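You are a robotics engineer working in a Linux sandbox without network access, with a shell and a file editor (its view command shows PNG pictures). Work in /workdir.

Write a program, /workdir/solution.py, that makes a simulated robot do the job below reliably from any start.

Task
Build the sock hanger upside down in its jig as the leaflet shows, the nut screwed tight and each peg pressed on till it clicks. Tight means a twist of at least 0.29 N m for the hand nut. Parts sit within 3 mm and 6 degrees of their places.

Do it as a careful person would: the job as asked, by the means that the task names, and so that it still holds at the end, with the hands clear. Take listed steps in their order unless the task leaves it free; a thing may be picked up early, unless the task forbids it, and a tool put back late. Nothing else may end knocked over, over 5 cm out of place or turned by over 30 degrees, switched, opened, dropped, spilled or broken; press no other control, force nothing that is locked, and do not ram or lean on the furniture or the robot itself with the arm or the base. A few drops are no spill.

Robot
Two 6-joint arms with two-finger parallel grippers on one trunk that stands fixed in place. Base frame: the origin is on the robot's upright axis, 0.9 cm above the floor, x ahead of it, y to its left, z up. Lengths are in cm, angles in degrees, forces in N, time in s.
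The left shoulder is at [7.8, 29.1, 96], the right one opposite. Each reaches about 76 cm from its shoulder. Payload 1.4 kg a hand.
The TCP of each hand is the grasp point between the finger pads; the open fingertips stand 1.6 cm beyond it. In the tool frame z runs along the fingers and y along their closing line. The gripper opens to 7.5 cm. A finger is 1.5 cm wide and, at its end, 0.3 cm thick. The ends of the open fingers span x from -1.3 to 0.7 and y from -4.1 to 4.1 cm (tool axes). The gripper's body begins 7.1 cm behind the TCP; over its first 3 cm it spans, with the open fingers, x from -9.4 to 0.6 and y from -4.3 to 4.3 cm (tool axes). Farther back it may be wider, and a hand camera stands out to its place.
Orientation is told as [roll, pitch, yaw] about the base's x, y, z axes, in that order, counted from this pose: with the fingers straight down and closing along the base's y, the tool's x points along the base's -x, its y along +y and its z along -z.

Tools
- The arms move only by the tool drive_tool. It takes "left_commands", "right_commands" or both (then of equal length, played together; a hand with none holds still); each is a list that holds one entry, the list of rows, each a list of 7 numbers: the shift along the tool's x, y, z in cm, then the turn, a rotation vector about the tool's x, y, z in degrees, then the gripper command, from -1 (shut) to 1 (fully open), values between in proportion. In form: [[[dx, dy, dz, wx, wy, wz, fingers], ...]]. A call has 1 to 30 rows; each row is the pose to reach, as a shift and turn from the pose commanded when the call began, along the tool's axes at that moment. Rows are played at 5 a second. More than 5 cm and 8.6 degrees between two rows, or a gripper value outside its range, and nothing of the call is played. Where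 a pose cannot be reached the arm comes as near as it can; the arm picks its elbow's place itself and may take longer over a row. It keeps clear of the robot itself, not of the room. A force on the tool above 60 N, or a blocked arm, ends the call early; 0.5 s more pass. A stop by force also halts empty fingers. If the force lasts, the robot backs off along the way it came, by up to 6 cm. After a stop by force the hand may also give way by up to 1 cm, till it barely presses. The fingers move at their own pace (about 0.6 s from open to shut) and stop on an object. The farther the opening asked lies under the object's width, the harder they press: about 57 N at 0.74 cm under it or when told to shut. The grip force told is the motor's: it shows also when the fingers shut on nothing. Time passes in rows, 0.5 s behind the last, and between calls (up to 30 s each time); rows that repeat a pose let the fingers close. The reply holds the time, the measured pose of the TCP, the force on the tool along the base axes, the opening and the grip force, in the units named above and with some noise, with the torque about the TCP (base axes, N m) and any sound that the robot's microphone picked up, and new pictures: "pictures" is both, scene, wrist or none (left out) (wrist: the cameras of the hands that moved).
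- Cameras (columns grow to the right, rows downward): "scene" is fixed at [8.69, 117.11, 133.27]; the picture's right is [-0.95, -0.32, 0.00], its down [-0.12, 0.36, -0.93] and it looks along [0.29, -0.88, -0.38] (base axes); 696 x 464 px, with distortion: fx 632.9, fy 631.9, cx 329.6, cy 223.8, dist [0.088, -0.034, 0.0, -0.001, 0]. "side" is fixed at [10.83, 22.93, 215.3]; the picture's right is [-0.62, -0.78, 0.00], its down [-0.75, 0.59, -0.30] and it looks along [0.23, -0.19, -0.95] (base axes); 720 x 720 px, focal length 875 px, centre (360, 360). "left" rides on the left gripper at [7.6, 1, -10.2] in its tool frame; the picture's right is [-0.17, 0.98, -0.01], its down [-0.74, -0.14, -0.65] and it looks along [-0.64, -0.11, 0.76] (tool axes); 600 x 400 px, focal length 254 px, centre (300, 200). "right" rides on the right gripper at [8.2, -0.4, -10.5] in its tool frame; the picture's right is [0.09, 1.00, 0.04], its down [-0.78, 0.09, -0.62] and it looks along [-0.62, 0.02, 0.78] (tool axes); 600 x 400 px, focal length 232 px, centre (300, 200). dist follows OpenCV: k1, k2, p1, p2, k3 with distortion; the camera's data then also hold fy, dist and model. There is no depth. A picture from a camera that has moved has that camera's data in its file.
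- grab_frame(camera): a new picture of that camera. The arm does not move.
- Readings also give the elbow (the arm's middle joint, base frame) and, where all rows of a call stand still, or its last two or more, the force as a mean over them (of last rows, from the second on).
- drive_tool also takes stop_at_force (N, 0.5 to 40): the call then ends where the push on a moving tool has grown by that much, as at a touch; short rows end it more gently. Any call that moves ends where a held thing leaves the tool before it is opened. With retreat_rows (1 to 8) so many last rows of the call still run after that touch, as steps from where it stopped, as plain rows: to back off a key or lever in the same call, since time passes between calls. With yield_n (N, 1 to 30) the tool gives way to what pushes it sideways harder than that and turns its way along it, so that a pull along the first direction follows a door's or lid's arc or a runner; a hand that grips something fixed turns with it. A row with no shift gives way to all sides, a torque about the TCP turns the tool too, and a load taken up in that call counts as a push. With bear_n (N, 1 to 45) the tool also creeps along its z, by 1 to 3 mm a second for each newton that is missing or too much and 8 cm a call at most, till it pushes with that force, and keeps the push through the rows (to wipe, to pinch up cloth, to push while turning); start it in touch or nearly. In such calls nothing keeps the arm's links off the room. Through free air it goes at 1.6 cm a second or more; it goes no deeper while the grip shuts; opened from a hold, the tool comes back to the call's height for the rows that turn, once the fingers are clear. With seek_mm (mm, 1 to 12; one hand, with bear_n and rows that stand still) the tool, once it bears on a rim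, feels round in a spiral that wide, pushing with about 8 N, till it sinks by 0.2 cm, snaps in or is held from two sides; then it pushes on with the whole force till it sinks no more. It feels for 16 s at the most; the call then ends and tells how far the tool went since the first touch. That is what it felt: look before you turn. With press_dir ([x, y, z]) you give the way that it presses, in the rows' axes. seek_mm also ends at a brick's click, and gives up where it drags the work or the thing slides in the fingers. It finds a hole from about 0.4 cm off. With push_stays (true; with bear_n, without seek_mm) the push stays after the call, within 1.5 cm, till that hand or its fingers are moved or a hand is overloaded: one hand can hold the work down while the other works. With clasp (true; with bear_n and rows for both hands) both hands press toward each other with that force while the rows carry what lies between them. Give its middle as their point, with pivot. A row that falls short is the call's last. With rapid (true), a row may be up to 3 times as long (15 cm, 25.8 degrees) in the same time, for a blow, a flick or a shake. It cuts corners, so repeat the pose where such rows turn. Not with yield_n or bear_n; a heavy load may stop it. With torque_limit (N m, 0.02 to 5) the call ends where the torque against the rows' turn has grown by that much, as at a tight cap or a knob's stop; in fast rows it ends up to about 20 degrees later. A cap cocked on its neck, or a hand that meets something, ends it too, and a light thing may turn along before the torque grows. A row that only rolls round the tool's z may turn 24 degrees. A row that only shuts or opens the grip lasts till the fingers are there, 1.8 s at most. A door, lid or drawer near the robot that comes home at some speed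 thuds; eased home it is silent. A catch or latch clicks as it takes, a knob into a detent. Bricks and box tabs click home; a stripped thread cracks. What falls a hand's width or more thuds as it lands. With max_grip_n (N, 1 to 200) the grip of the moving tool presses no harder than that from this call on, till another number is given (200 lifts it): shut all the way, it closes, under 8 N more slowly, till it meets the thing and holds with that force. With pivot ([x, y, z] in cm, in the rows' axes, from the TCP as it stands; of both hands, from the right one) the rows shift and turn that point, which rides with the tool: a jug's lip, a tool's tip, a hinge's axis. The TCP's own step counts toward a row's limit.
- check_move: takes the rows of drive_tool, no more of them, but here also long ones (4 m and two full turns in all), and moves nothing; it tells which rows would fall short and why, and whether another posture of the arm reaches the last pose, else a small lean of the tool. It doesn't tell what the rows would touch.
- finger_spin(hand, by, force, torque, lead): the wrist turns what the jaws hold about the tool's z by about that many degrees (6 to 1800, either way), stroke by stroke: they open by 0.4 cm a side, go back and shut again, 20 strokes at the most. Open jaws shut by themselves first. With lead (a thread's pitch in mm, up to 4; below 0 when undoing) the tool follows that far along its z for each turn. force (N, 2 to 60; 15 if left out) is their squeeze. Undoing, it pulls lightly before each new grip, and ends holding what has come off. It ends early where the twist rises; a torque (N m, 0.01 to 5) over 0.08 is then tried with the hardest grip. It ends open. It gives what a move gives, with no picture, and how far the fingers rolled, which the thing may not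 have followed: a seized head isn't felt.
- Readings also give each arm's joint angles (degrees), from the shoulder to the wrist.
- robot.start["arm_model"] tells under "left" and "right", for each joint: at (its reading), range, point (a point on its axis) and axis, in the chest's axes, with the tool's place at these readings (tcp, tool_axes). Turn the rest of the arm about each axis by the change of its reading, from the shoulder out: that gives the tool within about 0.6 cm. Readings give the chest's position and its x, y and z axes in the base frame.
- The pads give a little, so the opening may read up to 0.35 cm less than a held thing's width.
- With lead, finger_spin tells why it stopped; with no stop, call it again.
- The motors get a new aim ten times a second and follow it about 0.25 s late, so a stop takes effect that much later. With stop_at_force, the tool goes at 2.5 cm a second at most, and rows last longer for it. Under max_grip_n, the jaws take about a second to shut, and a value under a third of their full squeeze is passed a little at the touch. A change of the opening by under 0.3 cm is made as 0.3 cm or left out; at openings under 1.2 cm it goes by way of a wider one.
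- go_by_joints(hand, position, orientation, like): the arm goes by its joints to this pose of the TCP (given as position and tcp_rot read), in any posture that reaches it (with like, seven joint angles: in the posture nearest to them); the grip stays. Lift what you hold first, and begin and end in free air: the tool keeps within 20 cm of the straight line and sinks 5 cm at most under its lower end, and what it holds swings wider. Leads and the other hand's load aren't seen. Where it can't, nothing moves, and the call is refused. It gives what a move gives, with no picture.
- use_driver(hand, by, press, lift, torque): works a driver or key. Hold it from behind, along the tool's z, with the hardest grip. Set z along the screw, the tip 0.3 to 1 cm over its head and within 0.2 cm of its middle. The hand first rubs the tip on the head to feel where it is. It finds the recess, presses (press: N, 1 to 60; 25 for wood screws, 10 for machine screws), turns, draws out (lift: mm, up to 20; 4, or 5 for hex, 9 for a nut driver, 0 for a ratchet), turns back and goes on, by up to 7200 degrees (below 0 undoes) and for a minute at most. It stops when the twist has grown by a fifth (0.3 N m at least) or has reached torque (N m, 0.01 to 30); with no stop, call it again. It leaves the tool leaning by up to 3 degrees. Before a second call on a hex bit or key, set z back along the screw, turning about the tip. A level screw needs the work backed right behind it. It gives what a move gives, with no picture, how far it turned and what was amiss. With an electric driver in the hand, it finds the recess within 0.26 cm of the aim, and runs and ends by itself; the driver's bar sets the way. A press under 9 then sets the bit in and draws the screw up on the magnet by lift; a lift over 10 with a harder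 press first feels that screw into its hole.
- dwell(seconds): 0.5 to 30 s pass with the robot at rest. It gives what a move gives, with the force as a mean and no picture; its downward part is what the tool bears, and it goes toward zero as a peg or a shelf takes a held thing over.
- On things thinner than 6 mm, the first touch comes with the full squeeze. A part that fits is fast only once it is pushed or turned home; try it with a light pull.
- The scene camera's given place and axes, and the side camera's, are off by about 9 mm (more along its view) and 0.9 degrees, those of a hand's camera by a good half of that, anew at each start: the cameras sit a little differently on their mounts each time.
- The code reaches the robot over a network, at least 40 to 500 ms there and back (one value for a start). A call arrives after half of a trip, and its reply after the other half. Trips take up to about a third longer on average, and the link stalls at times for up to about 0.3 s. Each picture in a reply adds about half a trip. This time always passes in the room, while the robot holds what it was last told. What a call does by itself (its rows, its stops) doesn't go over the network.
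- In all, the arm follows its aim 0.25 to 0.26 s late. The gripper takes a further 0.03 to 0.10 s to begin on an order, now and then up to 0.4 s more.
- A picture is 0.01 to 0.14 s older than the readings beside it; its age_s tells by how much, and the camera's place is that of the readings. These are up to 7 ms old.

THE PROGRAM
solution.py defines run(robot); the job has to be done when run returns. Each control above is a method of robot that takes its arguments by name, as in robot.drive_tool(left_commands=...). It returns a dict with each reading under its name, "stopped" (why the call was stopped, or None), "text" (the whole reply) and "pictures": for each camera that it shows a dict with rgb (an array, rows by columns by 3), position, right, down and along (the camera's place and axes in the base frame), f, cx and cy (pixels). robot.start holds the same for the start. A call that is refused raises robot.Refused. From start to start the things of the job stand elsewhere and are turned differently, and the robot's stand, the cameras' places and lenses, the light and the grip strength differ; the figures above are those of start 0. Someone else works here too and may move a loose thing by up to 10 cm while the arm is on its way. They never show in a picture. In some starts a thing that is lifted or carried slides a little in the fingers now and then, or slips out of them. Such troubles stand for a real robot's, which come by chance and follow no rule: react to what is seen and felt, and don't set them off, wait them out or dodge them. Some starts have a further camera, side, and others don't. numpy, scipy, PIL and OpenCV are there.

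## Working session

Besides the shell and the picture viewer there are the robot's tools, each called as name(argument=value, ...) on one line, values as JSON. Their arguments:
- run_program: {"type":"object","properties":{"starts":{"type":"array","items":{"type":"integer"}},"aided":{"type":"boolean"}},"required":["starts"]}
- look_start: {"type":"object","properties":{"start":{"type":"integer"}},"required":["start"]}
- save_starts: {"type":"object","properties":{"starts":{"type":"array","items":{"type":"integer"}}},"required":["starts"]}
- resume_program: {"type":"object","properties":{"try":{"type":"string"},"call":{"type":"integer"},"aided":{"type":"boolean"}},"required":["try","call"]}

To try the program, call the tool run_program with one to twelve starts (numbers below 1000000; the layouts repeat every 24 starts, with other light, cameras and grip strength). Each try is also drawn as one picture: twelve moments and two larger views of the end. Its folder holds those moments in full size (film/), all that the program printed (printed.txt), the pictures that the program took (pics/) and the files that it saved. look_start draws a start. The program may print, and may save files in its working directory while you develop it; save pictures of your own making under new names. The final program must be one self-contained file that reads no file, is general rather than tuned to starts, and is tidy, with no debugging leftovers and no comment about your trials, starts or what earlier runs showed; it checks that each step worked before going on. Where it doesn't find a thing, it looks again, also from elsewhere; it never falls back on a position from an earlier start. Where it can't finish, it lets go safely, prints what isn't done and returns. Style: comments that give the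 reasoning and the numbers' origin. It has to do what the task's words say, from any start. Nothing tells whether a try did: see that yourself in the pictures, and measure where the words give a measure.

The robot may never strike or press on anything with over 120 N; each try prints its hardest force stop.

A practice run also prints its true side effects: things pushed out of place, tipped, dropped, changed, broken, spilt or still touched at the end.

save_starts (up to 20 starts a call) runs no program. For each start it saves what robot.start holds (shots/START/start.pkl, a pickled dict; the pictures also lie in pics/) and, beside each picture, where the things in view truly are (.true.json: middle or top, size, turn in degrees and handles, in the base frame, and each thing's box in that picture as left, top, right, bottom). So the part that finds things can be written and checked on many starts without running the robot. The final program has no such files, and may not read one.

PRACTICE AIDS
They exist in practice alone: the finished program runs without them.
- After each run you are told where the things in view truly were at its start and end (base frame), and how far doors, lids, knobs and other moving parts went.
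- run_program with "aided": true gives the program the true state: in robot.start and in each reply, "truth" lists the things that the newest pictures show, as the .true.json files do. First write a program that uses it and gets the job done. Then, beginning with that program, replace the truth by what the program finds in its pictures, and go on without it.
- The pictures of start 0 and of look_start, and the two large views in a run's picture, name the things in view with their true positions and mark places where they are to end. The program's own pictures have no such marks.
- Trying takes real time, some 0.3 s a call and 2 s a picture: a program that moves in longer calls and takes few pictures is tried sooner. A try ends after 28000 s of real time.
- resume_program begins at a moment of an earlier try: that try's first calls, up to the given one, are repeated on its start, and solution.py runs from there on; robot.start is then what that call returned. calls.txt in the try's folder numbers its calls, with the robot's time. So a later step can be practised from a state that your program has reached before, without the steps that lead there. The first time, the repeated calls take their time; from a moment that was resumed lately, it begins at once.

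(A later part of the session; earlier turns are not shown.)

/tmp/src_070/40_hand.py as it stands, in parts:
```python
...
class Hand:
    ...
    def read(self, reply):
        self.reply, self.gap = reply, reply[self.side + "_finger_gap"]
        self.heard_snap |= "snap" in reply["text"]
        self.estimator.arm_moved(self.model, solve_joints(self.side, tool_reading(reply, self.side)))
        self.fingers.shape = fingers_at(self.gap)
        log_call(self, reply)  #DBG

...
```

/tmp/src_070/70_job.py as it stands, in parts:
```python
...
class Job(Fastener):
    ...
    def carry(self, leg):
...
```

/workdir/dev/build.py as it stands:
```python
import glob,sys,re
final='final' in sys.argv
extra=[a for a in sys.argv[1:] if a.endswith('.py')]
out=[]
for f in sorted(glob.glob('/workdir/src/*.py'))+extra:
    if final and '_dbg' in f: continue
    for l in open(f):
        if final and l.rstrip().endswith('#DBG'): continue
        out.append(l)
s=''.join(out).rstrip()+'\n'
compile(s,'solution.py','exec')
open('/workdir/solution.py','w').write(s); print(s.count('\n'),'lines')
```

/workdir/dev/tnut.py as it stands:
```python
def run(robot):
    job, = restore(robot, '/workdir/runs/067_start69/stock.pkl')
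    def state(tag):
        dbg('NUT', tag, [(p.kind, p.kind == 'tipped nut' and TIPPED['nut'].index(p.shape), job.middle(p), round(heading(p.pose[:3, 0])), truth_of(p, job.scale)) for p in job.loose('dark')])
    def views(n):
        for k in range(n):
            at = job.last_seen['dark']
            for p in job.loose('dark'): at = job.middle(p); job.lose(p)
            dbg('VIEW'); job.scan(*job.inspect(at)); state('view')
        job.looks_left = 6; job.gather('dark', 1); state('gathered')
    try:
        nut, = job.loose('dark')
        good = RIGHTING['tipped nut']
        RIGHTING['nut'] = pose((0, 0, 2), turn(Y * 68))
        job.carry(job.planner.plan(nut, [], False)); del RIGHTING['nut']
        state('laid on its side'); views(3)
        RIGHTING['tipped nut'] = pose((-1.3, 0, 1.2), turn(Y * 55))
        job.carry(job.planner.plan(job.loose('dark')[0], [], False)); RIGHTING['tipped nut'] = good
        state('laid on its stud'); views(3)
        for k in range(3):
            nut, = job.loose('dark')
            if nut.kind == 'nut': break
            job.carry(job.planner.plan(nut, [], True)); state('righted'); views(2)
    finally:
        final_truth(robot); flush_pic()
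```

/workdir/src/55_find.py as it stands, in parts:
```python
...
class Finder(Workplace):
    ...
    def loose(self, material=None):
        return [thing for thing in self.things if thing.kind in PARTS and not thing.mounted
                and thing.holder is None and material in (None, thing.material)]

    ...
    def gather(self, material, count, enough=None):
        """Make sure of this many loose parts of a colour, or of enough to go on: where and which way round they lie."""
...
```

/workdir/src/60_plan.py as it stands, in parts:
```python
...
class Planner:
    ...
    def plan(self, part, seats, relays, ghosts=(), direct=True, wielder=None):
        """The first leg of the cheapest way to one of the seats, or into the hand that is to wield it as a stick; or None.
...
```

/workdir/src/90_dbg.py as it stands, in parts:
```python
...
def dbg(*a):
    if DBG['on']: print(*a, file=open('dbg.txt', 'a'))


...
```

```bash
cd /workdir; grep -n "def spots" -A26 src/60_plan.py; python - <<'E'
s=open('dev/tnut.py').read()
s=s.replace("    try:\n        nut, = job","""    plain = job.planner.spots
    def central(part, *a):
        f, c = plain(part, *a)
        keep = [i for i in range(len(f)) if f[i][0, 3] > 30]
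        return [f[i] for i in keep], [c[i] for i in keep]
    job.planner.spots = central
    try:
        nut, = job""")
open('dev/tnut.py','w').write(s)
E
python dev/build.py dev/tnut.py
```

```text
131:    def spots(self, part, least=1.9):
132-        """Poses on the bare table that leave this much room, with their costs."""
133-        place = self.place
134-        free = self.free_table(thing for thing in place.things if thing is not part)
135-        rest = {"peg": turn(Y * 3) @ LYING[:3, :3].T}.get(part.kind, np.eye(3))
136-        grid = np.array(list(itertools.product(range(20, 70, 4), range(-68, 69, 4))))
137-        frames, costs = [], []
138-        for yaw in range(0, 360, 30):
139-            axes = turn(Z * yaw) @ rest
140-            points = CLOUDS[part.kind] * place.scale @ axes.T
141-            origins = grid - points[:, :2].mean(0)
142-            cells = np.int32(origins[:, None] + points[:, :2] + 120.5)
143-            for origin, room in zip(origins, free[cells[..., 0], cells[..., 1]].min(1)):
144-                if room > least:
145-                    frames.append(pose((*origin, place.table - points[:, 2].min()), axes))
146-                    costs.append(4 / min(room, 7) + 10 * (room < 1.9))
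147-        return frames, costs
148-
149-    def cost_of(self, hand, tool, gaps, obstacles, load=None):
150-        """The cost of coming down on a pose from above with the first gap between the fingers, and of the others there."""
151-        worst = 0.0
152-        for rise, gap in [(0, gap) for gap in gaps] + [(1.5, gaps[0]), (3.5, gaps[0])]:
153-            links = hand.model.links_for(nudged(tool, Z * rise))
154-            if joint_room(hand.model.joints_for(links)) < 2:
155-                return math.inf
156-            worst = max(worst, self.place.cost_at(hand, links, min(gap, hand.OPEN), obstacles, load))
157-            if worst >= CLASH:
3054 lines
```

resume_program(try="067_start69", call=27, aided=true)

```text
start 69: the program crashed; ended at 248 s after 72 calls; force stops 0; side effects: none; picture: runs/072_start69/film.png
truly, at the start (base frame, cm): hanger arm middle [34.0, 13.3, 74.9], turned 66.0 degrees; hanger arm middle [24.8, -7.2, 74.9], turned -99.0 degrees; hanger arm middle [37.1, 7.8, 74.9], turned -100.0 degrees; hanger arm middle [59.2, 0.6, 74.9], turned 16.0 degrees; clamp disc middle [47.0, 1.1, 74.3], turned -174.0 degrees; swivel peg middle [31.0, -29.3, 75.5], turned -94.0 degrees; swivel peg middle [41.4, -36.9, 74.6], turned -101.0 degrees; swivel peg middle [18.5, -17.8, 74.6], turned -161.0 degrees; swivel peg middle [18.9, -32.3, 74.6], turned -12.0 degrees; swivel peg middle [53.4, -32.5, 74.6], turned -159.0 degrees; swivel peg middle [38.3, -29.2, 75.5], turned 155.0 degrees; swivel peg middle [44.9, -57.7, 74.6], turned 179.0 degrees; swivel peg middle [54.2, -10.3, 74.6], turned -96.0 degrees; hand nut middle [45.6, -20.7, 76.1], turned 73.0 degrees; swivel peg middle [50.2, -37.9, 74.6], turned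 -18.0 degrees; hanger hub middle [37.0, -18.9, 79.8], turned -100.0 degrees
truly, at the end (base frame, cm): hanger arm middle [34.0, 13.3, 74.9], turned 66.0 degrees; hanger arm middle [24.8, -7.2, 74.9], turned -99.0 degrees; hanger arm middle [37.1, 7.8, 74.9], turned -100.0 degrees; hanger arm middle [59.2, 0.6, 74.9], turned 16.0 degrees; clamp disc middle [47.0, 1.1, 74.3], turned -174.0 degrees; swivel peg middle [31.0, -29.3, 75.5], turned -94.0 degrees; swivel peg middle [41.4, -36.9, 74.6], turned -101.0 degrees; swivel peg middle [18.5, -17.8, 74.6], turned -161.0 degrees; swivel peg middle [18.9, -32.3, 74.6], turned -12.0 degrees; swivel peg middle [53.4, -32.5, 74.6], turned -159.0 degrees; swivel peg middle [38.3, -29.2, 75.5], turned 155.0 degrees; swivel peg middle [44.9, -57.7, 74.6], turned 179.0 degrees; swivel peg middle [54.2, -10.3, 74.6], turned -96.0 degrees; hand nut middle [48.5, 15.5, 75.2], turned -30.0 degrees; swivel peg middle [50.2, -37.9, 74.6], turned -18.0 degrees; pin board middle [30.6, -47.3, 74.6], turned -131.0 degrees
Traceback (most recent call last):
  File "solution.py", line 3052, in run
    job.carry(job.planner.plan(nut, [], True)); state('righted'); views(2)
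    ~~~~~~~~~^^^^^^^^^^^^^^^^^^^^^^^^^^^^^^^^^
  File "solution.py", line 2734, in carry
    self.pick(leg)
    ~~~~~~~~~^^^^^
  File "solution.py", line 2160, in pick
    expect(planned)
    ~~~~~~^^^^^^^^^
  File "solution.py", line 2152, in expect
    raise Setback(f"the {part.kind} is not where it was")
<run_path>.Setback: the tipped nut is not where it was
```

```bash
cd /workdir; grep -v "^ *try" runs/072_start69/dbg.txt | cut -c1-230 | tail -70; sed -n 1,75p src/65_handling.py
```

```text
   . t224.3 r relax<let_go<lay_down [47.73 15.25 76.51] lag [-0.  -0.2 -0.2  0.3 -0.2 -0. ] F [-2.7, -2.2, -1.6] gap 2.56  
   . t225.6 r grip<let_go<lay_down [47.74 15.25 76.52] lag [-0.  -0.2 -0.2  0.3 -0.2 -0. ] F [-0.5, 0.2, -1.4] gap 3.85  
   . t226.8 r move<let_go [47.98 15.44 80.67] lag [ 0.  -1.8 -1.   1.9 -0.1  0. ] F [-1.9, -0.2, -3.8] gap 3.85  
      prove dark tipped nut [48.74 16.32 76.26] merit 0.64 sup 0.84 shown 1.00 out 169 sur 5.1
      prove dark tipped nut [48.8  16.35 76.23] merit 0.66 sup 0.88 shown 1.00 out 168 sur 4.0
      review dark [48.87 16.56 75.21] w 2.25 [(0.91, 0.73), (0.89, 0.43)] trust 2.0 bias 0.00
      v30 tipped nut dark sup 0.85 out 167 shown 1.00 sur 2.9 [-0.16 -0.31  0.19  0.65 -0.42 -0.18  0.  ]
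      prove dark tipped nut [48.18 15.37 75.46] merit 0.48 sup 0.87 shown 0.98 out 180 sur 5.6
NUT righted [('tipped nut', 0, array([48.75, 16.35, 75.22]), 60, 'TRUE-est [ 0.04 -0.36 -0.01] tilt 90/0 yaw -30.0/60 foot [73.8, 76.6]')]
VIEW
   . t233.5 r travel<travel [ 29.17 -49.08 101.09] lag [-0.2 -1.7  2.   1.1 -0.9  0.9] F [6.2, -3.3, 3.3] gap 3.85  
   . t235.3 r travel<travel [ 15.31 -47.66 102.57] lag [-0.3 -0.9  1.1  1.  -0.8  0.8] F [4.1, -4.6, 4.3] gap 3.85  
   . t236.1 r rest<travel<inspect [ 15.31 -47.65 102.6 ] lag [ 0.  -0.1  0.1 -0.1 -0.1  0.1] F [1.4, 0.7, -0.8] gap 3.85  
   . t240.4 l travel<inspect [50.76 15.45 83.52] lag [-0.2  0.9 -0.2 -0.1 -0.4  0.1] F [-15.7, 4.4, -1.0] gap 7.49  
      v31 jig wood sup 1.00 out 185 shown 0.13 sur 0.7 [ 0.02  0.07 -0.02  0.05  0.06  0.08  0.  ]
      review orange [47.03  1.23 74.18] w 0.77 [(0.98, 0.87)] trust 2.0 bias 0.00
      v31 disc orange sup 0.97 out 142 shown 1.00 sur 0.9 [ 0.03  0.1   0.03 -0.51  0.12 -0.06  0.  ]
      review teal [59.26  0.91 74.87] w 0.25 [(0.95, 0.91), (0.92, 0.83)] trust 2.0 bias 0.26
      v31 arm teal sup 0.95 out 154 shown 0.65 sur 1.1 [ 0.01  0.12 -0.05 -0.34 -0.   -0.29 -0.  ]
      review yellow [ 54.17 -33.22  74.51] w 0.06 [(0.93, 0.59), (0.61, 0.45)] trust 2.0 bias 0.30
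      v31 peg yellow sup 0.78 out 35 shown 0.57 sur 1.3 [-0.26  0.13 -0.04 -3.49 -2.8  -4.78  0.  ]
      v31 peg yellow sup 0.80 out 36 shown 0.60 sur 0.2 [ 0.   -0.01 -0.   -1.67 -0.55 -0.9  -0.  ]
      review blue [ 54.37 -10.06  74.57] w 0.41 [(0.92, 0.68), (0.87, 0.52)] trust 2.0 bias 0.30
      v31 peg blue sup 0.92 out 77 shown 1.00 sur 0.6 [ 0.03  0.04 -0.   -0.13 -0.32 -0.02 -0.  ]
      prove dark tipped nut [48.34 15.87 75.1 ] merit 0.70 sup 0.77 shown 1.00 out 123 sur 0.6
      review dark [48.32 15.9  75.19] w 1.51 [(0.8, 0.7), (0.62, 0.56)] trust 1.5 bias 0.00
      v31 tipped nut dark sup 0.78 out 124 shown 1.00 sur 0.3 [ 0.    0.   -0.01  0.16 -0.08  0.05 -0.  ]
NUT view [('tipped nut', 0, array([48.32, 15.9 , 75.19]), 61, 'TRUE-est [0.46 0.1  0.02] tilt 90/0 yaw -30.0/61 foot [73.8, 76.6]')]
VIEW
   . t242.8 l travel<inspect [44.95 17.22 82.95] lag [-0.4 -1.9  1.  -2.5  1.1  0.5] F [8.8, -3.1, -1.4] gap 7.49  
      v32 jig wood sup 0.95 out 254 shown 0.23 sur 6.4 [ 0.91 -0.32  0.78 -0.65 -1.46  0.16 -0.  ]
      review red [ 51.14 -38.32  74.45] w 0.03 [(0.7, 0.5), (0.52, 0.56)] trust 2.0 bias 0.30
      v32 peg red sup 0.74 out 27 shown 0.48 sur 4.3 [ 0.32 -0.35  1.08 -0.59 -1.04 -0.13 -0.  ]
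      v32 peg red sup 0.74 out 25 shown 0.46 sur 0.4 [ 0.06  0.    0.01  4.01 -1.08 -0.25 -0.  ]
      review orange [47.07  1.3  74.18] w 0.68 [(0.97, 0.92)] trust 2.0 bias 0.00
      v32 disc orange sup 0.97 out 120 shown 1.00 sur 6.6 [ 0.93 -0.36  0.89 -0.85 -1.68  0.17 -0.  ]
      v32 disc orange sup 0.98 out 120 shown 1.00 sur 0.1 [ 0.    0.    0.   -0.03 -0.07  0.03 -0.  ]
      review teal [59.27  1.05 74.85] w 0.24 [(0.99, 0.86), (0.83, 0.74)] trust 2.0 bias 0.28
      v32 arm teal sup 0.00 out 152 shown 0.74 sur 1.8 [ 0.1  -0.13  0.2   0.06 -0.17 -0.08 -0.  ]
      v32 arm teal sup 0.98 out 145 shown 0.74 sur 0.2 [ 0.03 -0.02 -0.   -0.04 -0.05  0.03 -0.  ]
      review teal [36.99  8.09 74.86] w 1.41 [(0.99, 0.91), (0.56, 0.71)] trust 2.0 bias 0.08
      v32 arm teal sup 0.04 out 229 shown 0.80 sur 2.2 [ 0.02 -0.19  0.07 -0.88  0.35  0.99  0.  ]
      v32 arm teal sup 0.99 out 307 shown 1.00 sur 0.1 [-0.    0.    0.    0.01 -0.04  0.01  0.  ]
      review yellow [ 53.9  -33.19  74.3 ] w 0.00 [(0.0, 0.0), (0.0, 0.0)] trust 2.0 bias 0.30
      review blue [ 54.39 -10.03  74.56] w 0.34 [(0.95, 0.65), (0.79, 0.52)] trust 2.0 bias 0.30
      v32 peg blue sup 0.00 out 71 shown 1.00 sur 0.2 [-0.01 -0.02  0.01  0.02 -0.   -0.01 -0.  ]
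      v32 peg blue sup 0.95 out 70 shown 1.00 sur 0.3 [ 0.04 -0.05  0.01 -0.33 -1.7   0.24 -0.  ]
      prove dark tipped nut [49.66 15.25 75.54] merit 0.70 sup 0.89 shown 1.00 out 108 sur 3.7
      review dark [49.99 15.06 75.19] w 1.18 [(0.92, 0.77), (0.67, 0.54)] trust 1.2 bias 0.00
      v32 tipped nut dark sup 0.89 out 106 shown 1.00 sur 1.2 [-0.   -0.02  0.01 -0.51  0.39  1.18  0.  ]
NUT view [('tipped nut', 0, array([50.  , 15.06, 75.19]), 56, 'TRUE-est [-1.18  0.92  0.01] tilt 90/0 yaw -30.0/56 foot [73.8, 76.6]')]
NUT gathered [('tipped nut', 0, array([50.  , 15.06, 75.19]), 56, 'TRUE-est [-1.18  0.92  0.01] tilt 90/0 yaw -30.0/56 foot [73.8, 76.6]')]
PICK tipped nut dark left (0, 0.55, 0, -24) (0, 0) [49.67 14.58 73.88] cost 2.2 relay
   . t247.9 l travel<pick [49.73 14.16 79.81] lag [ 0.6  1.6 -0.8  1.3 -1.2 -0.7] F [-17.5, 1.0, 1.9] gap 3.89  
      v33 fingers dark sup 0.87 out 510 shown 0.64 sur 1.0 [-0.    0.01  0.04  0.02  0.08  0.08  0.  ]
      review orange [47.89  1.04 75.08] w 0.34 [(0.89, 0.89)] trust 2.0 bias 0.00
      v33 disc orange sup 0.26 out 91 shown 0.46 sur 6.6 [-1.32  0.19 -0.26  0.42  1.18 -1.25 -0.  ]
      v33 disc orange sup 0.89 out 98 shown 0.51 sur 0.4 [ 0.   -0.03 -0.05 -0.01  0.05 -0.25 -0.  ]
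      review teal [60.03  0.73 76.  ] w 0.94 [(0.99, 0.94), (0.38, 0.72)] trust 2.0 bias 0.30
      v33 arm teal sup 0.00 out 299 shown 1.00 sur 3.3 [-0.29  0.66 -0.22  0.15  0.56  0.29 -0.  ]
      v33 arm teal sup 0.99 out 296 shown 1.00 sur 0.2 [ 0.01 -0.01 -0.02  0.04 -0.05  0.05 -0.  ]
      review teal [33.96 13.49 74.72] w 0.31 [(0.91, 0.8), (0.85, 0.7)] trust 2.0 bias 0.09
      v33 arm teal sup 0.43 out 210 shown 0.56 sur 3.5 [-0.58  0.44  0.23 -0.55 -0.27  4.12 -0.  ]
      v33 arm teal sup 0.92 out 199 shown 0.50 sur 0.4 [ 0.02 -0.01  0.03 -0.15 -0.02  0.09  0.  ]
      review dark [50.   15.06 75.19] w 1.23 [(0.21, 0.14), (0.17, 0.13)] trust -2.5 bias 0.27
FINAL swivel peg [(93, 31.0, -29.3, 75.5), (93, 41.4, -36.9, 74.6), (93, 18.5, -17.8, 74.6), (93, 18.9, -32.3, 74.6), (93, 53.4, -32.5, 74.6), (93, 38.3, -29.2, 75.5), (93, 44.9, -57.7, 74.6), (93, 54.2, -10.3, 74.6), (93, 50.2, -
FINAL hanger arm [(0, 34.0, 13.3, 74.9), (0, 24.8, -7.2, 74.9), (0, 37.1, 7.8, 74.9), (0, 59.2, 0.6, 74.9)]
FINAL clamp disc [(0, 47.0, 1.1, 74.3)]
FINAL hand nut [(90, 48.5, 15.5, 75.2)]
FINAL hanger hub []


# ---------------------------------------------------------------------------
# Handling: picking a part up, laying it down, and getting it onto its pin
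# ---------------------------------------------------------------------------

# How far the pin, screw or stud that a part goes onto stands above the part's seat.
PIN_TOPS = {"arm": PIN_HEIGHT, "disc": SCREW_HEIGHT - ARM_HEIGHT, "nut": SCREW_HEIGHT - ARM_HEIGHT - DISC_HEIGHT,
            "peg": STUD_HEIGHT}


class Handler(Finder):
    hanger_seen = True

    @property
    def hanger(self):
        return [thing for thing in self.things if thing.mounted]

    def hole(self, part):
        """The mouth of a part's hole, in its own frame."""
        return X * ARM_HOLE * self.scale * (part.kind == "arm")

    def pick(self, leg):
        hand, part, grasp = leg.hand, leg.part, leg.grasp
        dbg("PICK", part.kind, part.material, hand.side, grasp.label, leg.skew, part.position, "cost %.1f" % leg.cost, "seat" if leg.seat else "relay")  #DBG

        approach, span, _ = grasp.askew(part.kind, *leg.skew)

        def tool(rise):
            return nudged(bearing(part) @ approach, Z * rise)

        def expect(planned):
            moved = inverse(planned) @ tool(0)
            if part not in self.things or norm(moved[:3, 3]) > 1.2 or norm(turn_of(moved[:3, :3])) > 15:
                raise Setback(f"the {part.kind} is not where it was")

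        planned = tool(0)
        self.travel(hand, hand.model.links_for(tool(3.5)), span * self.scale + SPARE, picture=True)
        picture = hand.picture()
        self.track(hand, picture, hand.fingers, 30)
        self.scan(hand, picture)
        for _ in range(3):
            expect(planned)
            hand.settle(tool(1.5), within=0.35)
            self.estimator.loosen(part, doubt((0.1, 0.1, 0.02), 1))
            self.look(hand, [part])
            if norm((hand.model.pose - tool(0))[:2, 3]) < 0.35:
                break
            if part.kind == "arm":  # its sides fit anywhere along its length, and then either way round
                self.review(hand, hand.picture(), part)
        else:
            raise Setback(f"the hand does not get over the {part.kind}")
        try:
            if leg.skew[1] or hand.model.links[2] < -42 and part.kind != "arm":
                self.scoop(hand, part, grasp, tool(0))
            else:
                hand.move(tool(0))
                hand.settle(tool(0), within=0.12)
                self.shut(hand, part, grasp, tool(0))
        except Setback:
            self.lose(part)  # it wasn't there, or it has been pushed: it has to be found anew
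            raise
        self.take(hand, part, grasp)
        hand.move(nudged(hand.model.pose, Z * 3.5), picture=True)
        self.check_hold(hand)
        dbg("  lifted gap", hand.gap, truth_of(part, self.scale))  #DBG

    def scoop(self, hand, part, grasp, tool):
        """Shut the fingers with their tips bearing lightly on the floor: for a leaning grip, or a stretched, unsteady arm."""
        hand.follow([hand.model.links_for(tool), hand.model.links_for(nudged(tool, -Z * 0.6)) + hand.push_offset(tool[:3, 3], -Z * 2)])
        dbg("    scoop err", hand.model.pose[:3, 3] - tool[:3, 3])  #DBG
        for opening in np.arange(hand.gap - 1, grasp.width, -1.2):
            hand.grip(opening)
        dbg("    scoop err", hand.model.pose[:3, 3] - tool[:3, 3])  #DBG
        self.shut(hand, part, grasp, hand.model.pose)
```

```bash
cd /workdir; grep -E "^NUT|^PICK|lifted|LAY|lay_down|hold|let_go" runs/072_start69/dbg.txt | cut -c1-260 | tail -70; sed -n 128,185p src/65_handling.py
```

```text
PICK nut dark right (0, 0.3, 0, 34) (105, 0) [ 45.92 -20.45  74.57] cost 4.5 relay
  lifted gap 2.56 TRUE-est [-0.   -0.28 -0.04] tilt 2/1 yaw 73.0/-0 foot [78.6, 81.3]
   . t104.3 r travel<lay_down [ 36.43 -62.85  80.25] lag [ 0.6  1.4  0.4 -1.1 -0.9  0.7] F [-0.4, -1.3, 4.6] gap 2.56  
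   . t107.0 r move<lay_down [ 36.84 -62.88  76.13] lag [ 0.4  1.7 -1.  -1.6 -0.9  0.5] F [-7.8, 2.8, 4.3] gap 2.56  
   . t107.9 r relax<let_go<lay_down [ 36.77 -62.97  76.17] lag [ 0.1 -0.2 -0.4  0.1  0.1  0.1] F [1.8, -0.6, -0.3] gap 2.56  
   . t109.1 r grip<let_go<lay_down [ 36.8  -62.96  76.17] lag [ 0.1 -0.1 -0.5  0.3  0.1  0.1] F [0.2, -0.7, -0.5] gap 3.85  
   . t110.3 r move<let_go [ 37.12 -63.16  80.  ] lag [ 0.  -1.6 -1.2  1.9  0.1  0.1] F [-1.1, 0.9, -3.5] gap 3.85  
NUT laid on its side []
NUT view [('tipped nut', 0, array([ 36.31, -62.22,  75.15]), 59, 'TRUE-est [-0.11  0.71  0.06] tilt 90/0 yaw -32.0/59 foot [73.3, 77.0]')]
NUT view [('tipped nut', 0, array([ 36.97, -62.77,  75.16]), 60, 'TRUE-est [-0.78  1.27  0.05] tilt 90/0 yaw -32.0/60 foot [73.3, 77.0]')]
NUT view [('tipped nut', 0, array([ 36.69, -62.37,  75.16]), 59, 'TRUE-est [-0.49  0.87  0.05] tilt 90/0 yaw -32.0/59 foot [73.3, 77.0]')]
NUT gathered [('tipped nut', 0, array([ 36.69, -62.37,  75.16]), 59, 'TRUE-est [-0.49  0.87  0.05] tilt 90/0 yaw -32.0/59 foot [73.3, 77.0]')]
PICK tipped nut dark right (0, 0.55, 180, -12) (0, 0) [ 36.39 -62.87  73.85] cost 1.5 relay
  lifted gap 2.56 TRUE-est [-0.15  0.8  -0.05] tilt 89/2 yaw -32.0/57 foot [77.2, 80.9]
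   . t140.8 r travel<lay_down [ 32.09 -63.48  79.35] lag [ 0.3  1.1  1.1 -2.3 -1.2  0.5] F [0.9, -1.2, 3.3] gap 2.56  
   . t142.9 r move<lay_down [ 32.09 -63.65  75.5 ] lag [-0.   1.9  1.1 -2.8 -0.6  0.7] F [1.1, 1.3, 6.9] gap 2.56  
   . t143.7 r relax<let_go<lay_down [ 32.11 -63.72  75.57] lag [ 0.  -0.2 -0.  -0.3 -0.  -0.1] F [2.8, -0.5, 0.9] gap 2.56  
   . t144.9 r grip<let_go<lay_down [ 31.65 -63.45  75.61] lag [-0.  -0.1  0.1 -1.9  0.4  0. ] F [-0.1, -0.3, 1.3] gap 3.82  
   . t146.3 r move<let_go [ 31.62 -63.47  79.03] lag [ 0.  -1.7 -1.4  1.7  0.2  0.8] F [-0.8, -0.8, -4.7] gap 3.85  
NUT laid on its stud [('tipped nut', 1, array([ 31.38, -63.75,  75.32]), 31, 'TRUE-est [-0.65  0.67 -0.3 ] tilt 134/0 yaw -52.0/31 foot [72.8, 76.9]')]
NUT view []
NUT view [('tipped nut', 1, array([ 30.61, -63.28,  75.29]), 25, 'TRUE-est [ 0.13  0.2  -0.27] tilt 134/0 yaw -52.0/25 foot [72.8, 76.9]')]
NUT view [('tipped nut', 1, array([ 32.39, -65.45,  75.28]), 25, 'TRUE-est [-1.65  2.37 -0.26] tilt 134/0 yaw -52.0/25 foot [72.8, 76.9]')]
NUT gathered [('tipped nut', 1, array([ 31.25, -64.12,  75.29]), 31, 'TRUE-est [-0.51  1.04 -0.27] tilt 134/0 yaw -52.0/31 foot [72.8, 76.9]')]
PICK tipped nut dark right (0, 0.55, 0, -24) (0, 0) [ 31.21 -64.15  73.87] cost 1.9 relay
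  lifted gap 2.56 TRUE-est [-0.28  0.52 -0.42] tilt 134/5 yaw -51.0/32 foot [76.6, 80.7]
   . t181.9 r travel<lay_down [ 34.39 -68.08  78.86] lag [ 0.1  1.2  0.9 -1.8  0.7  0.6] F [1.0, -0.2, 3.8] gap 2.56  
   . t184.2 r move<lay_down [ 34.57 -68.03  75.53] lag [ 0.3  2.4  0.8 -2.5  1.2  0.1] F [-3.7, 0.6, 8.4] gap 2.56  
   . t185.0 r relax<let_go<lay_down [ 34.52 -68.17  75.6 ] lag [ 0.2 -0.2  0.  -0.3 -0.1  0.1] F [0.7, -2.0, 1.3] gap 2.56  
   . t186.2 r grip<let_go<lay_down [ 34.54 -68.26  75.62] lag [ 0.2 -0.2  0.   0.   0.   0.1] F [-0.2, -0.1, 0.3] gap 3.89  
   . t187.4 r move<let_go [ 35.02 -68.77  79.52] lag [ 0.1 -1.9 -0.4  2.1  0.   0.7] F [-1.0, 0.8, -4.3] gap 3.89  
NUT righted [('tipped nut', 0, array([ 36.46, -68.4 ,  75.25]), -5, 'TRUE-est [-0.39  0.75 -0.04] tilt 90/0 yaw -93.0/-5 foot [73.6, 76.7]')]
NUT view [('tipped nut', 0, array([ 36.24, -68.16,  75.2 ]), -3, 'TRUE-est [-0.17  0.53  0.01] tilt 90/0 yaw -93.0/-3 foot [73.6, 76.7]')]
NUT view [('tipped nut', 0, array([ 36.4 , -67.93,  75.19]), -4, 'TRUE-est [-0.33  0.29  0.02] tilt 90/0 yaw -93.0/-4 foot [73.6, 76.7]')]
NUT gathered [('tipped nut', 0, array([ 36.4 , -67.93,  75.19]), -4, 'TRUE-est [-0.33  0.29  0.02] tilt 90/0 yaw -93.0/-4 foot [73.6, 76.7]')]
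PICK tipped nut dark right (0, 0.55, 0, 44) (0, 0) [ 35.83 -67.89  73.88] cost 8.0 relay
  lifted gap 2.56 TRUE-est [-0.29  0.6  -0.03] tilt 89/3 yaw -93.0/-3 foot [77.3, 80.5]
   . t220.3 r travel<lay_down [46.95 15.35 87.49] lag [-0.2  0.9  2.4 -3.3 -1.   1. ] F [0.7, 1.2, 2.9] gap 2.56  
   . t221.7 r travel<lay_down [47.11 15.14 79.1 ] lag [-0.1  1.6  0.7 -1.7 -0.6  0.5] F [1.5, 0.8, 3.7] gap 2.56  
   . t223.6 r move<lay_down [47.69 15.16 76.42] lag [-0.2  2.5  1.1 -2.3 -1.2  1. ] F [-3.0, -3.2, 5.6] gap 2.56  
   . t224.3 r relax<let_go<lay_down [47.73 15.25 76.51] lag [-0.  -0.2 -0.2  0.3 -0.2 -0. ] F [-2.7, -2.2, -1.6] gap 2.56  
   . t225.6 r grip<let_go<lay_down [47.74 15.25 76.52] lag [-0.  -0.2 -0.2  0.3 -0.2 -0. ] F [-0.5, 0.2, -1.4] gap 3.85  
   . t226.8 r move<let_go [47.98 15.44 80.67] lag [ 0.  -1.8 -1.   1.9 -0.1  0. ] F [-1.9, -0.2, -3.8] gap 3.85  
NUT righted [('tipped nut', 0, array([48.75, 16.35, 75.22]), 60, 'TRUE-est [ 0.04 -0.36 -0.01] tilt 90/0 yaw -30.0/60 foot [73.8, 76.6]')]
NUT view [('tipped nut', 0, array([48.32, 15.9 , 75.19]), 61, 'TRUE-est [0.46 0.1  0.02] tilt 90/0 yaw -30.0/61 foot [73.8, 76.6]')]
NUT view [('tipped nut', 0, array([50.  , 15.06, 75.19]), 56, 'TRUE-est [-1.18  0.92  0.01] tilt 90/0 yaw -30.0/56 foot [73.8, 76.6]')]
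NUT gathered [('tipped nut', 0, array([50.  , 15.06, 75.19]), 56, 'TRUE-est [-1.18  0.92  0.01] tilt 90/0 yaw -30.0/56 foot [73.8, 76.6]')]
PICK tipped nut dark left (0, 0.55, 0, -24) (0, 0) [49.67 14.58 73.88] cost 2.2 relay
            axes = goal[:3, :3] if part.kind == "arm" else turn(swing(part.pose[:3, 2], Z)) @ part.pose[:3, :3]
            rise = 0 if seat.fast else {"nut": 0.85, "peg": 0.6}[part.kind]  # till it is screwed on, or has clicked
            part.frame, part.mounted, seat.part = pose(goal[:3, 3] + Z * rise, axes), True, part
            slack = doubt((0.05, 0.05, 0.05 if seat.fast else 0.3), (0.5, 0.5, 5 if part.kind == "peg" else 1))
            self.estimator.put(part, slack, seat.base)
        hand.grip(hand.gap + SPARE)
        if part.kind == "tipped arm":  # the lower finger has to come out from under it
            hand.move(hand.model.pose @ pose(-Z * 2), free=False)
        hand.move(nudged(hand.model.pose, Z * 3.5), picture=True)

    def lay_down(self, hand, tool):
        """Put the held part down with the tool at this pose, after a look that the spot is still free."""
        part = hand.held
        self.travel(hand, hand.model.links_for(nudged(tool, Z * 3.5)), picture=True)
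        self.scan(hand, hand.picture())
        if self.heights(apply(tool @ part.frame, CLOUDS[part.kind] * self.scale), PARTS).any():
            raise Setback("something lies on the spot")
        tool = self.grounded(hand, tool)
        for depth in (0.5, 1.3):  # feel for the table: the soft arm presses with some newtons
            hand.move(nudged(tool, -Z * depth), pace=0.2, free=False)
            dbg("  felt", (hand.model.pose - tool)[:3, 3], hand.reply[hand.side + "_force"])  #DBG
            if (hand.model.pose - tool)[2, 3] > -0.25:
                break
        if abs((hand.model.pose - tool)[2, 3]) > 1:
            self.planner.shunned.append(self.middle(part))
            raise Setback(f"the {part.kind} does not come to rest on the table")
        self.let_go(hand)
        if part.kind in RIGHTING:  # it is found anew, as it lies now
            self.lose(part)
            self.scan(hand, hand.picture())
            return
        middle = self.middle(part)
        part.frame, slack = self.resting(part.kind, middle, heading(part.pose[:3, 2 if part.kind == "peg" else 0]), part)
        self.estimator.put(part, slack, self.jig)
        part.trust = 0.5
        if part not in self.scan(hand, hand.picture()):  # it may cling to a pad; opening wide shakes it off
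            dbg("  UNSEEN after laying", truth_of(part, self.scale))  #DBG
            clear = (gap for gap in (hand.OPEN, 6, 4.5) if self.cost_at(hand, hand.model.links, gap, self.obstacles(hand)) < CLASH)
            hand.grip(max(next(clear, 0), hand.gap), picture=True)
            self.scan(hand, hand.picture())
        dbg("  laid", part in self.things, truth_of(part, self.scale))  #DBG

    def stroke(self, part, stroke):
        """Slide a part along, with the tip bearing lightly on the floor, and find it anew; gives it, or None."""
        (_, hand, tool, shift, _), before, count = stroke, self.middle(part), len(self.loose(part.material))
        way = hand, heading(shift) // 45
        self.planner.mistrust[way] += 1  # it stays only if the stroke fails
        self.travel(hand, hand.model.links_for(nudged(tool, Z * 3.5)), 0, picture=True)
        if hand.held:
            frame = hand.held.frame
            self.check_hold(hand)
            if norm(hand.held.frame[:3, 0] - frame[:3, 0]) > 0.05:  # the stick has slid: the stroke has to be planned anew
                self.planner.mistrust[way] -= 1
                return part
        self.scan(hand, hand.picture())
        if part not in self.things or norm(self.middle(part) - before) > 1.2:
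            raise Setback(f"the {part.kind} is not where it was")
        tool = nudged(tool, self.middle(part) - before)
```

```bash
cd /workdir; ls runs/072_start69/pics | grep png | tail -12; grep -n "t220.3" -B12 -A16 runs/072_start69/dbg.txt | cut -c1-220; cat dev/p.py
```

```text
101_right.png
104_right.png
107_right.png
109_right.png
112_right.png
115_right.png
119_right.png
124_left.png
125_left.png
126_left.png
128_scene.png
129_side.png
1002-      v26 tipped nut dark sup 0.87 out 168 shown 1.00 sur 2.8 [-0.16 -0.42  0.04  0.01 -0.79  0.64 -0.  ]
1003-   . t209.7 r move<settle [ 35.1  -68.23  77.4 ] lag [-0.4  1.3 -1.  -1.4  1.2 -1.2] F [-2.2, 7.3, 2.8] gap 3.96  
1004-      v27 tipped nut dark sup 0.89 out 178 shown 1.00 sur 1.4 [-0.13  0.05 -0.03 -0.08 -1.04 -0.25  0.  ]
1005-   . t211.1 r move<pick [ 35.01 -68.23  75.95] lag [-0.4  1.4  1.  -1.9  1.2 -1.1] F [1.1, -1.0, 4.2] gap 3.96  
1006-    at grasp err [ 0.01 -0.01  0.03] TRUE-est [-0.12  0.65  0.02] tilt 90/1 yaw -93.0/-3 foot [73.6, 76.7]
1007-   . t212.2 r grip<shut<pick [ 35.09 -68.29  76.01] lag [-0.4  1.4  1.  -1.5  0.9 -0.8] F [0.7, -1.6, 3.5] gap 2.56  
1008-   . t213.4 r move<pick [ 35.48 -68.56  79.82] lag [ 0.1 -1.8 -0.7  2.   0.2  0.9] F [-1.1, 1.4, -4.2] gap 2.56  
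1009-      v28 tipped nut dark sup 0.70 out 170 shown 0.90 sur 1.8 [-0.04  0.01 -0.15  0.66  6.98 -1.   -0.  ]
1010-      v28 tipped nut dark sup 0.69 out 175 shown 1.00 sur 0.4 [ 0.02  0.01 -0.06 -0.14 -2.23 -0.1  -0.  ]
1011-      v28 tipped nut dark sup 0.60 out 176 shown 1.00 sur 0.5 [-0.1  -0.   -0.09  0.22  4.5   0.24  0.  ]
1012-      v28 tipped nut dark sup 0.69 out 175 shown 1.00 sur 0.4 [ 0.02  0.01 -0.06 -0.14 -2.23 -0.1  -0.  ]
1013-  lifted gap 2.56 TRUE-est [-0.29  0.6  -0.03] tilt 89/3 yaw -93.0/-3 foot [77.3, 80.5]
1014:   . t220.3 r travel<lay_down [46.95 15.35 87.49] lag [-0.2  0.9  2.4 -3.3 -1.   1. ] F [0.7, 1.2, 2.9] gap 2.56  
1015-   . t221.7 r travel<lay_down [47.11 15.14 79.1 ] lag [-0.1  1.6  0.7 -1.7 -0.6  0.5] F [1.5, 0.8, 3.7] gap 2.56  
1016-   . t223.6 r move<lay_down [47.69 15.16 76.42] lag [-0.2  2.5  1.1 -2.3 -1.2  1. ] F [-3.0, -3.2, 5.6] gap 2.56  
1017-  felt [0.17 0.02 0.32] [-3.0, -3.2, 5.6]
1018-   . t224.3 r relax<let_go<lay_down [47.73 15.25 76.51] lag [-0.  -0.2 -0.2  0.3 -0.2 -0. ] F [-2.7, -2.2, -1.6] gap 2.56  
1019-   . t225.6 r grip<let_go<lay_down [47.74 15.25 76.52] lag [-0.  -0.2 -0.2  0.3 -0.2 -0. ] F [-0.5, 0.2, -1.4] gap 3.85  
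1020-   . t226.8 r move<let_go [47.98 15.44 80.67] lag [ 0.  -1.8 -1.   1.9 -0.1  0. ] F [-1.9, -0.2, -3.8] gap 3.85  
1021-        try nut [49.05 15.49  0.  ] [(0.41, 0.22)] range 15
1022-        try tipped nut [49.05 15.49  0.  ] [(0.48, 0.28), (0.46, 0.27)] range 15
1023-        try tipped nut [49.05 15.49  0.  ] [(0.58, 0.39), (0.08, 0.06)] range 15
1024-        try tipped nut [49.05 15.49  0.  ] [(0.48, 0.29), (0.49, 0.3)] range 15
1025-        try tipped nut [49.05 15.49  0.  ] [(0.38, 0.22), (0.35, 0.22)] range 15
1026-        try tipped nut [49.05 15.49  0.  ] [(0.84, 0.64), (0.86, 0.4)] range 15
1027-        try tipped nut [49.05 15.49  0.  ] [(0.41, 0.3), (0.45, 0.26)] range 15
1028-        try tipped nut [49.05 15.49  0.  ] [(0.46, 0.29), (0.42, 0.27)] range 15
1029-        try tipped nut [49.05 15.49  0.  ] [(0.41, 0.25), (0.26, 0.23)] range 15
1030-        try tipped nut [49.05 15.49  0.  ] [(0.25, 0.2), (0.4, 0.24)] range 15
import sys,glob,cv2,numpy as np
run,st=sys.argv[1].split('_'); cols=int(sys.argv[2]); k=float(sys.argv[3]); idx=[]
F=sorted(glob.glob(f'/workdir/runs/{run}_start{st}/pics/*.png'),key=lambda f:(int(f.split('/')[-1].split('_')[0]),f))
for a in sys.argv[4:]:
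    idx+= list(range(*map(int,a.split(':')))) if ':' in a else [int(a)]
ims=[]
for i in idx:
    for f in F[i:i+1]:
        im=cv2.resize(cv2.imread(f),(int(600*k),int(400*k)),interpolation=cv2.INTER_AREA if k<1 else cv2.INTER_CUBIC)
        cv2.putText(im,'%d: '%i+f.split('/')[-1][:-4].replace('right','r').replace('left','l'),(3,im.shape[0]-5),0,0.45,(0,255,255),1); ims.append(im)
while len(ims)%cols: ims.append(ims[0]*0)
cv2.imwrite('/workdir/pics/'+__import__('os').environ.get('OUT','m')+'.png',np.vstack([np.hstack(ims[i:i+cols]) for i in range(0,len(ims),cols)]))
```

```bash
cd /workdir; python - <<'E'
import cv2,numpy as np
ims=[cv2.resize(cv2.imread(f'runs/072_start69/pics/{n}_right.png')[110:300,190:410],None,fx=2,fy=2,interpolation=cv2.INTER_CUBIC) for n in (112,115,119)]
cv2.imwrite('pics/m.png',np.hstack(ims))
E
sed -n 20,66p src/60_plan.py
```

```text
class Grasp:
    """A tool pose in a part's frame, with the pads' patch between two heights centred on x.

    The pads turn the part till their closing line has only those of the part's axes in it that square names.
    """

    def __init__(self, x, low, high, yaw, tilt, width, cost, final=True, square=(1, 1, 0), frame=np.eye(4)):
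        axes = tool_axes(yaw, tilt)
        pad = PAD @ axes.T
        lift = low - pad[:, 2].min() + 0.08
        middle = pad[pad[:, 2] + lift < high].mean(0)
        self.pinch, self.from_pinch = frame @ pose(X * x), pose((-middle[0], -middle[1], lift), axes)
        self.tool = self.pinch @ self.from_pinch
        self.yaw, self.tilt, self.width, self.final, self.square = yaw, tilt, width, final, square
        self.cost, self.spot, self.widest = cost + 0.4 * ((tilt - 10) / 40)**2, (x, low), width + 0.3
        self.label = (x, low, yaw, tilt)  #DBG

    def askew(self, kind, yaw, lean):
        """For fingers that come down askew: the tool's pose, the part's width between them, and the added cost.

        A long part swings round as they shut. Of leaning fingers, the lower one is to stand on the floor.
        """
        span, cost = self.width, 0.0
        if kind in ("arm", "peg") and (yaw or lean):
            span = (span + PAD_LENGTH * math.sin(abs(yaw) * RAD)) / math.cos(yaw * RAD)
            cost = (abs(yaw) / 12)**1.6 * (1 + (kind == "arm")) + abs(lean) / 4 if self.yaw % 180 == 0 else math.inf
        lift = max((span + SPARE + 0.6) / 2 * math.sin(abs(lean) * RAD) - 0.35, 0)
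        return self.pinch @ pose(Z * lift, turn(Z * yaw) @ turn(X * lean)) @ self.from_pinch, span, cost


def grasps_for(kind):
    tilts = (-32, -24, -12, 0, 12, 24, 34, 44)
    if kind == "arm":
        body = [Grasp(x, 0.22, ARM_HEIGHT, yaw, tilt, 2 * ARM_HALF_WIDTH, cost + 0.3 * (yaw != 0), abs(x) < 3, Y)
                for x, cost in ((-2.4, 0), (0.6, 0.7), (-4.2, 1.5), (3.6, 1.5)) for yaw in (0, 180) for tilt in tilts]
        return body + [Grasp(ARM_STUDS["yellow"], ARM_HEIGHT + 0.15, ARM_HEIGHT + STUD_HEIGHT, yaw, tilt, 2 * STUD_RADIUS, 6, False)
                       for yaw in (-120, -90, -60, 60, 90, 120) for tilt in (20, 32, 44)]
    if kind == "tipped arm":  # clear of the studs, whichever way round it lies
        return [Grasp(x, 0.55, 2 * ARM_HALF_WIDTH, yaw, tilt, ARM_HEIGHT, 0, square=Y) for x in (-3, 3) for yaw in (0, 180) for tilt in tilts]
    if kind == "tipped nut":
        return [Grasp(0, 0.55, 2.0, yaw, tilt, 2 * NUT_RADIUS, 0, square=Y) for yaw in (0, 180) for tilt in tilts]
    if kind == "peg":
        across = [Grasp(x, low, 0.6, yaw, tilt, 2 * PEG_RADIUS, cost, low < -0.3 and x > 2.5, frame=LYING)
                  for x, low, cost in ((2.85, -0.47, 0), (3.7, -0.42, 1.0), (0.8, -0.55, 2.0), (2.6, 0.15, 6.0))
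                  for yaw in (0, 180) for tilt in tilts + (-38, 48)]
        for grasp in across:
            if grasp.spot[0] > 2:  # on the jaws: with a wider gap, a pin of the board would be between the fingers too
```

View /workdir/pics/m.png

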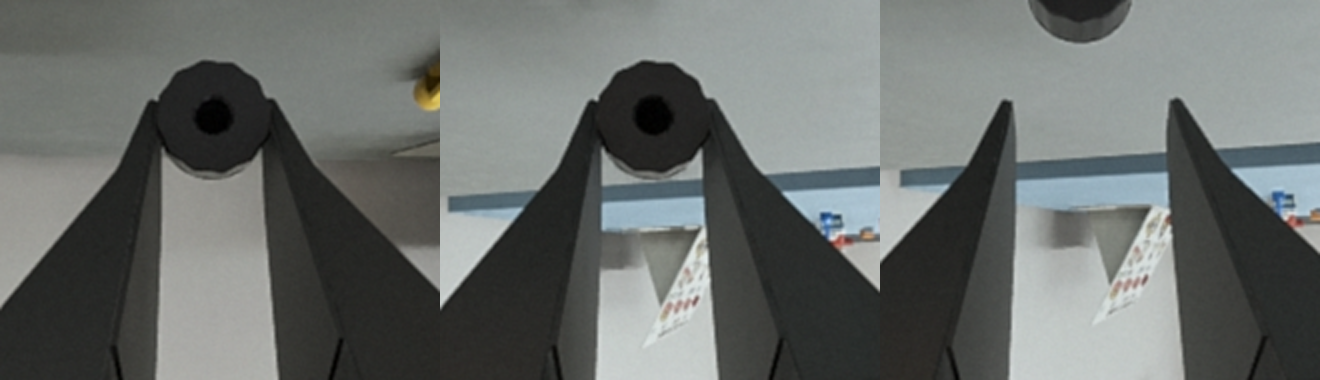

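```bash
cd /workdir; python - <<'E'
s=open('dev/tnut.py').read()
a=s.index("        state('laid on its side')"); b=s.index("    finally:")
s=s[:a]+'''        state('laid on its side')
        for k in range(6):
            try:
                job.looks_left = 6; job.gather('dark', 1); state('gathered')
                nut, = job.loose('dark')
                if nut.kind == 'nut': break
                job.carry(job.planner.plan(nut, [], True)); state('righted')
            except Setback as e:
                dbg('NUT setback', e)
'''+s[b:]
open('dev/tnut.py','w').write(s)
E
python dev/build.py dev/tnut.py
```

```text
3055 lines
```

resume_program(try="067_start69", call=27, aided=true)

```text
start 69: the program ran to its end; ended at 133 s after 26 calls; force stops 0; side effects: none; picture: runs/073_start69/film.png
truly, at the start (base frame, cm): hanger arm middle [34.0, 13.3, 74.9], turned 66.0 degrees; hanger arm middle [24.8, -7.2, 74.9], turned -99.0 degrees; hanger arm middle [37.1, 7.8, 74.9], turned -100.0 degrees; hanger arm middle [59.2, 0.6, 74.9], turned 16.0 degrees; clamp disc middle [47.0, 1.1, 74.3], turned -174.0 degrees; swivel peg middle [31.0, -29.3, 75.5], turned -94.0 degrees; swivel peg middle [41.4, -36.9, 74.6], turned -101.0 degrees; swivel peg middle [18.5, -17.8, 74.6], turned -161.0 degrees; swivel peg middle [18.9, -32.3, 74.6], turned -12.0 degrees; swivel peg middle [53.4, -32.5, 74.6], turned -159.0 degrees; swivel peg middle [38.3, -29.2, 75.5], turned 155.0 degrees; swivel peg middle [44.9, -57.7, 74.6], turned 179.0 degrees; swivel peg middle [54.2, -10.3, 74.6], turned -96.0 degrees; hand nut middle [45.6, -20.7, 76.1], turned 73.0 degrees; swivel peg middle [50.2, -37.9, 74.6], turned -18.0 degrees; hanger hub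 middle [37.0, -18.9, 79.8], turned -100.0 degrees
truly, at the end (base frame, cm): hanger arm middle [34.0, 13.3, 74.9], turned 66.0 degrees; hanger arm middle [24.8, -7.2, 74.9], turned -99.0 degrees; hanger arm middle [37.1, 7.8, 74.9], turned -100.0 degrees; hanger arm middle [59.2, 0.6, 74.9], turned 16.0 degrees; clamp disc middle [47.0, 1.1, 74.3], turned -174.0 degrees; swivel peg middle [31.0, -29.3, 75.5], turned -94.0 degrees; swivel peg middle [41.4, -36.9, 74.6], turned -101.0 degrees; swivel peg middle [18.5, -17.8, 74.6], turned -161.0 degrees; swivel peg middle [18.9, -32.3, 74.6], turned -12.0 degrees; swivel peg middle [53.4, -32.5, 74.6], turned -159.0 degrees; swivel peg middle [38.3, -29.2, 75.5], turned 155.0 degrees; swivel peg middle [44.9, -57.7, 74.6], turned 179.0 degrees; swivel peg middle [54.2, -10.3, 74.6], turned -96.0 degrees; hand nut middle [31.4, -63.7, 75.1], turned 0.0 degrees; swivel peg middle [50.2, -37.9, 74.6], turned -18.0 degrees; pin board middle [30.6, -47.4, 74.6], turned -132.0 degrees
```

```bash
cd /workdir; grep -E "^NUT|^PICK|lifted|FINAL hand" runs/073_start69/dbg.txt | cut -c1-220
```

```text
PICK nut dark right (0, 0.3, 0, 34) (105, 0) [ 45.92 -20.45  74.57] cost 4.5 relay
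  lifted gap 2.56 TRUE-est [-0.08 -0.17 -0.07] tilt 2/2 yaw 73.0/-0 foot [78.6, 81.3]
NUT laid on its side [('tipped nut', 0, array([ 36.72, -62.55,  75.15]), 59, 'TRUE-est [-0.22  0.74  0.06] tilt 90/0 yaw -32.0/59 foot [73.3, 77.0]')]
NUT gathered [('tipped nut', 0, array([ 36.72, -62.55,  75.15]), 59, 'TRUE-est [-0.22  0.74  0.06] tilt 90/0 yaw -32.0/59 foot [73.3, 77.0]')]
PICK tipped nut dark right (0, 0.55, 180, 34) (0, 0) [ 36.43 -63.04  73.83] cost 0.6 relay
  lifted gap 2.56 TRUE-est [-0.08  0.79 -0.06] tilt 89/2 yaw -31.0/58 foot [77.1, 80.9]
NUT righted [('nut', False, array([ 32.03, -63.7 ,  75.08]), -1, 'TRUE-est [-0.63  0.   -0.02] tilt 0/0 yaw 0.0/-1 foot [73.8, 76.4]')]
NUT gathered [('nut', False, array([ 32.03, -63.7 ,  75.08]), -1, 'TRUE-est [-0.63  0.   -0.02] tilt 0/0 yaw 0.0/-1 foot [73.8, 76.4]')]
FINAL hand nut [(0, 31.4, -63.7, 75.1)]
```

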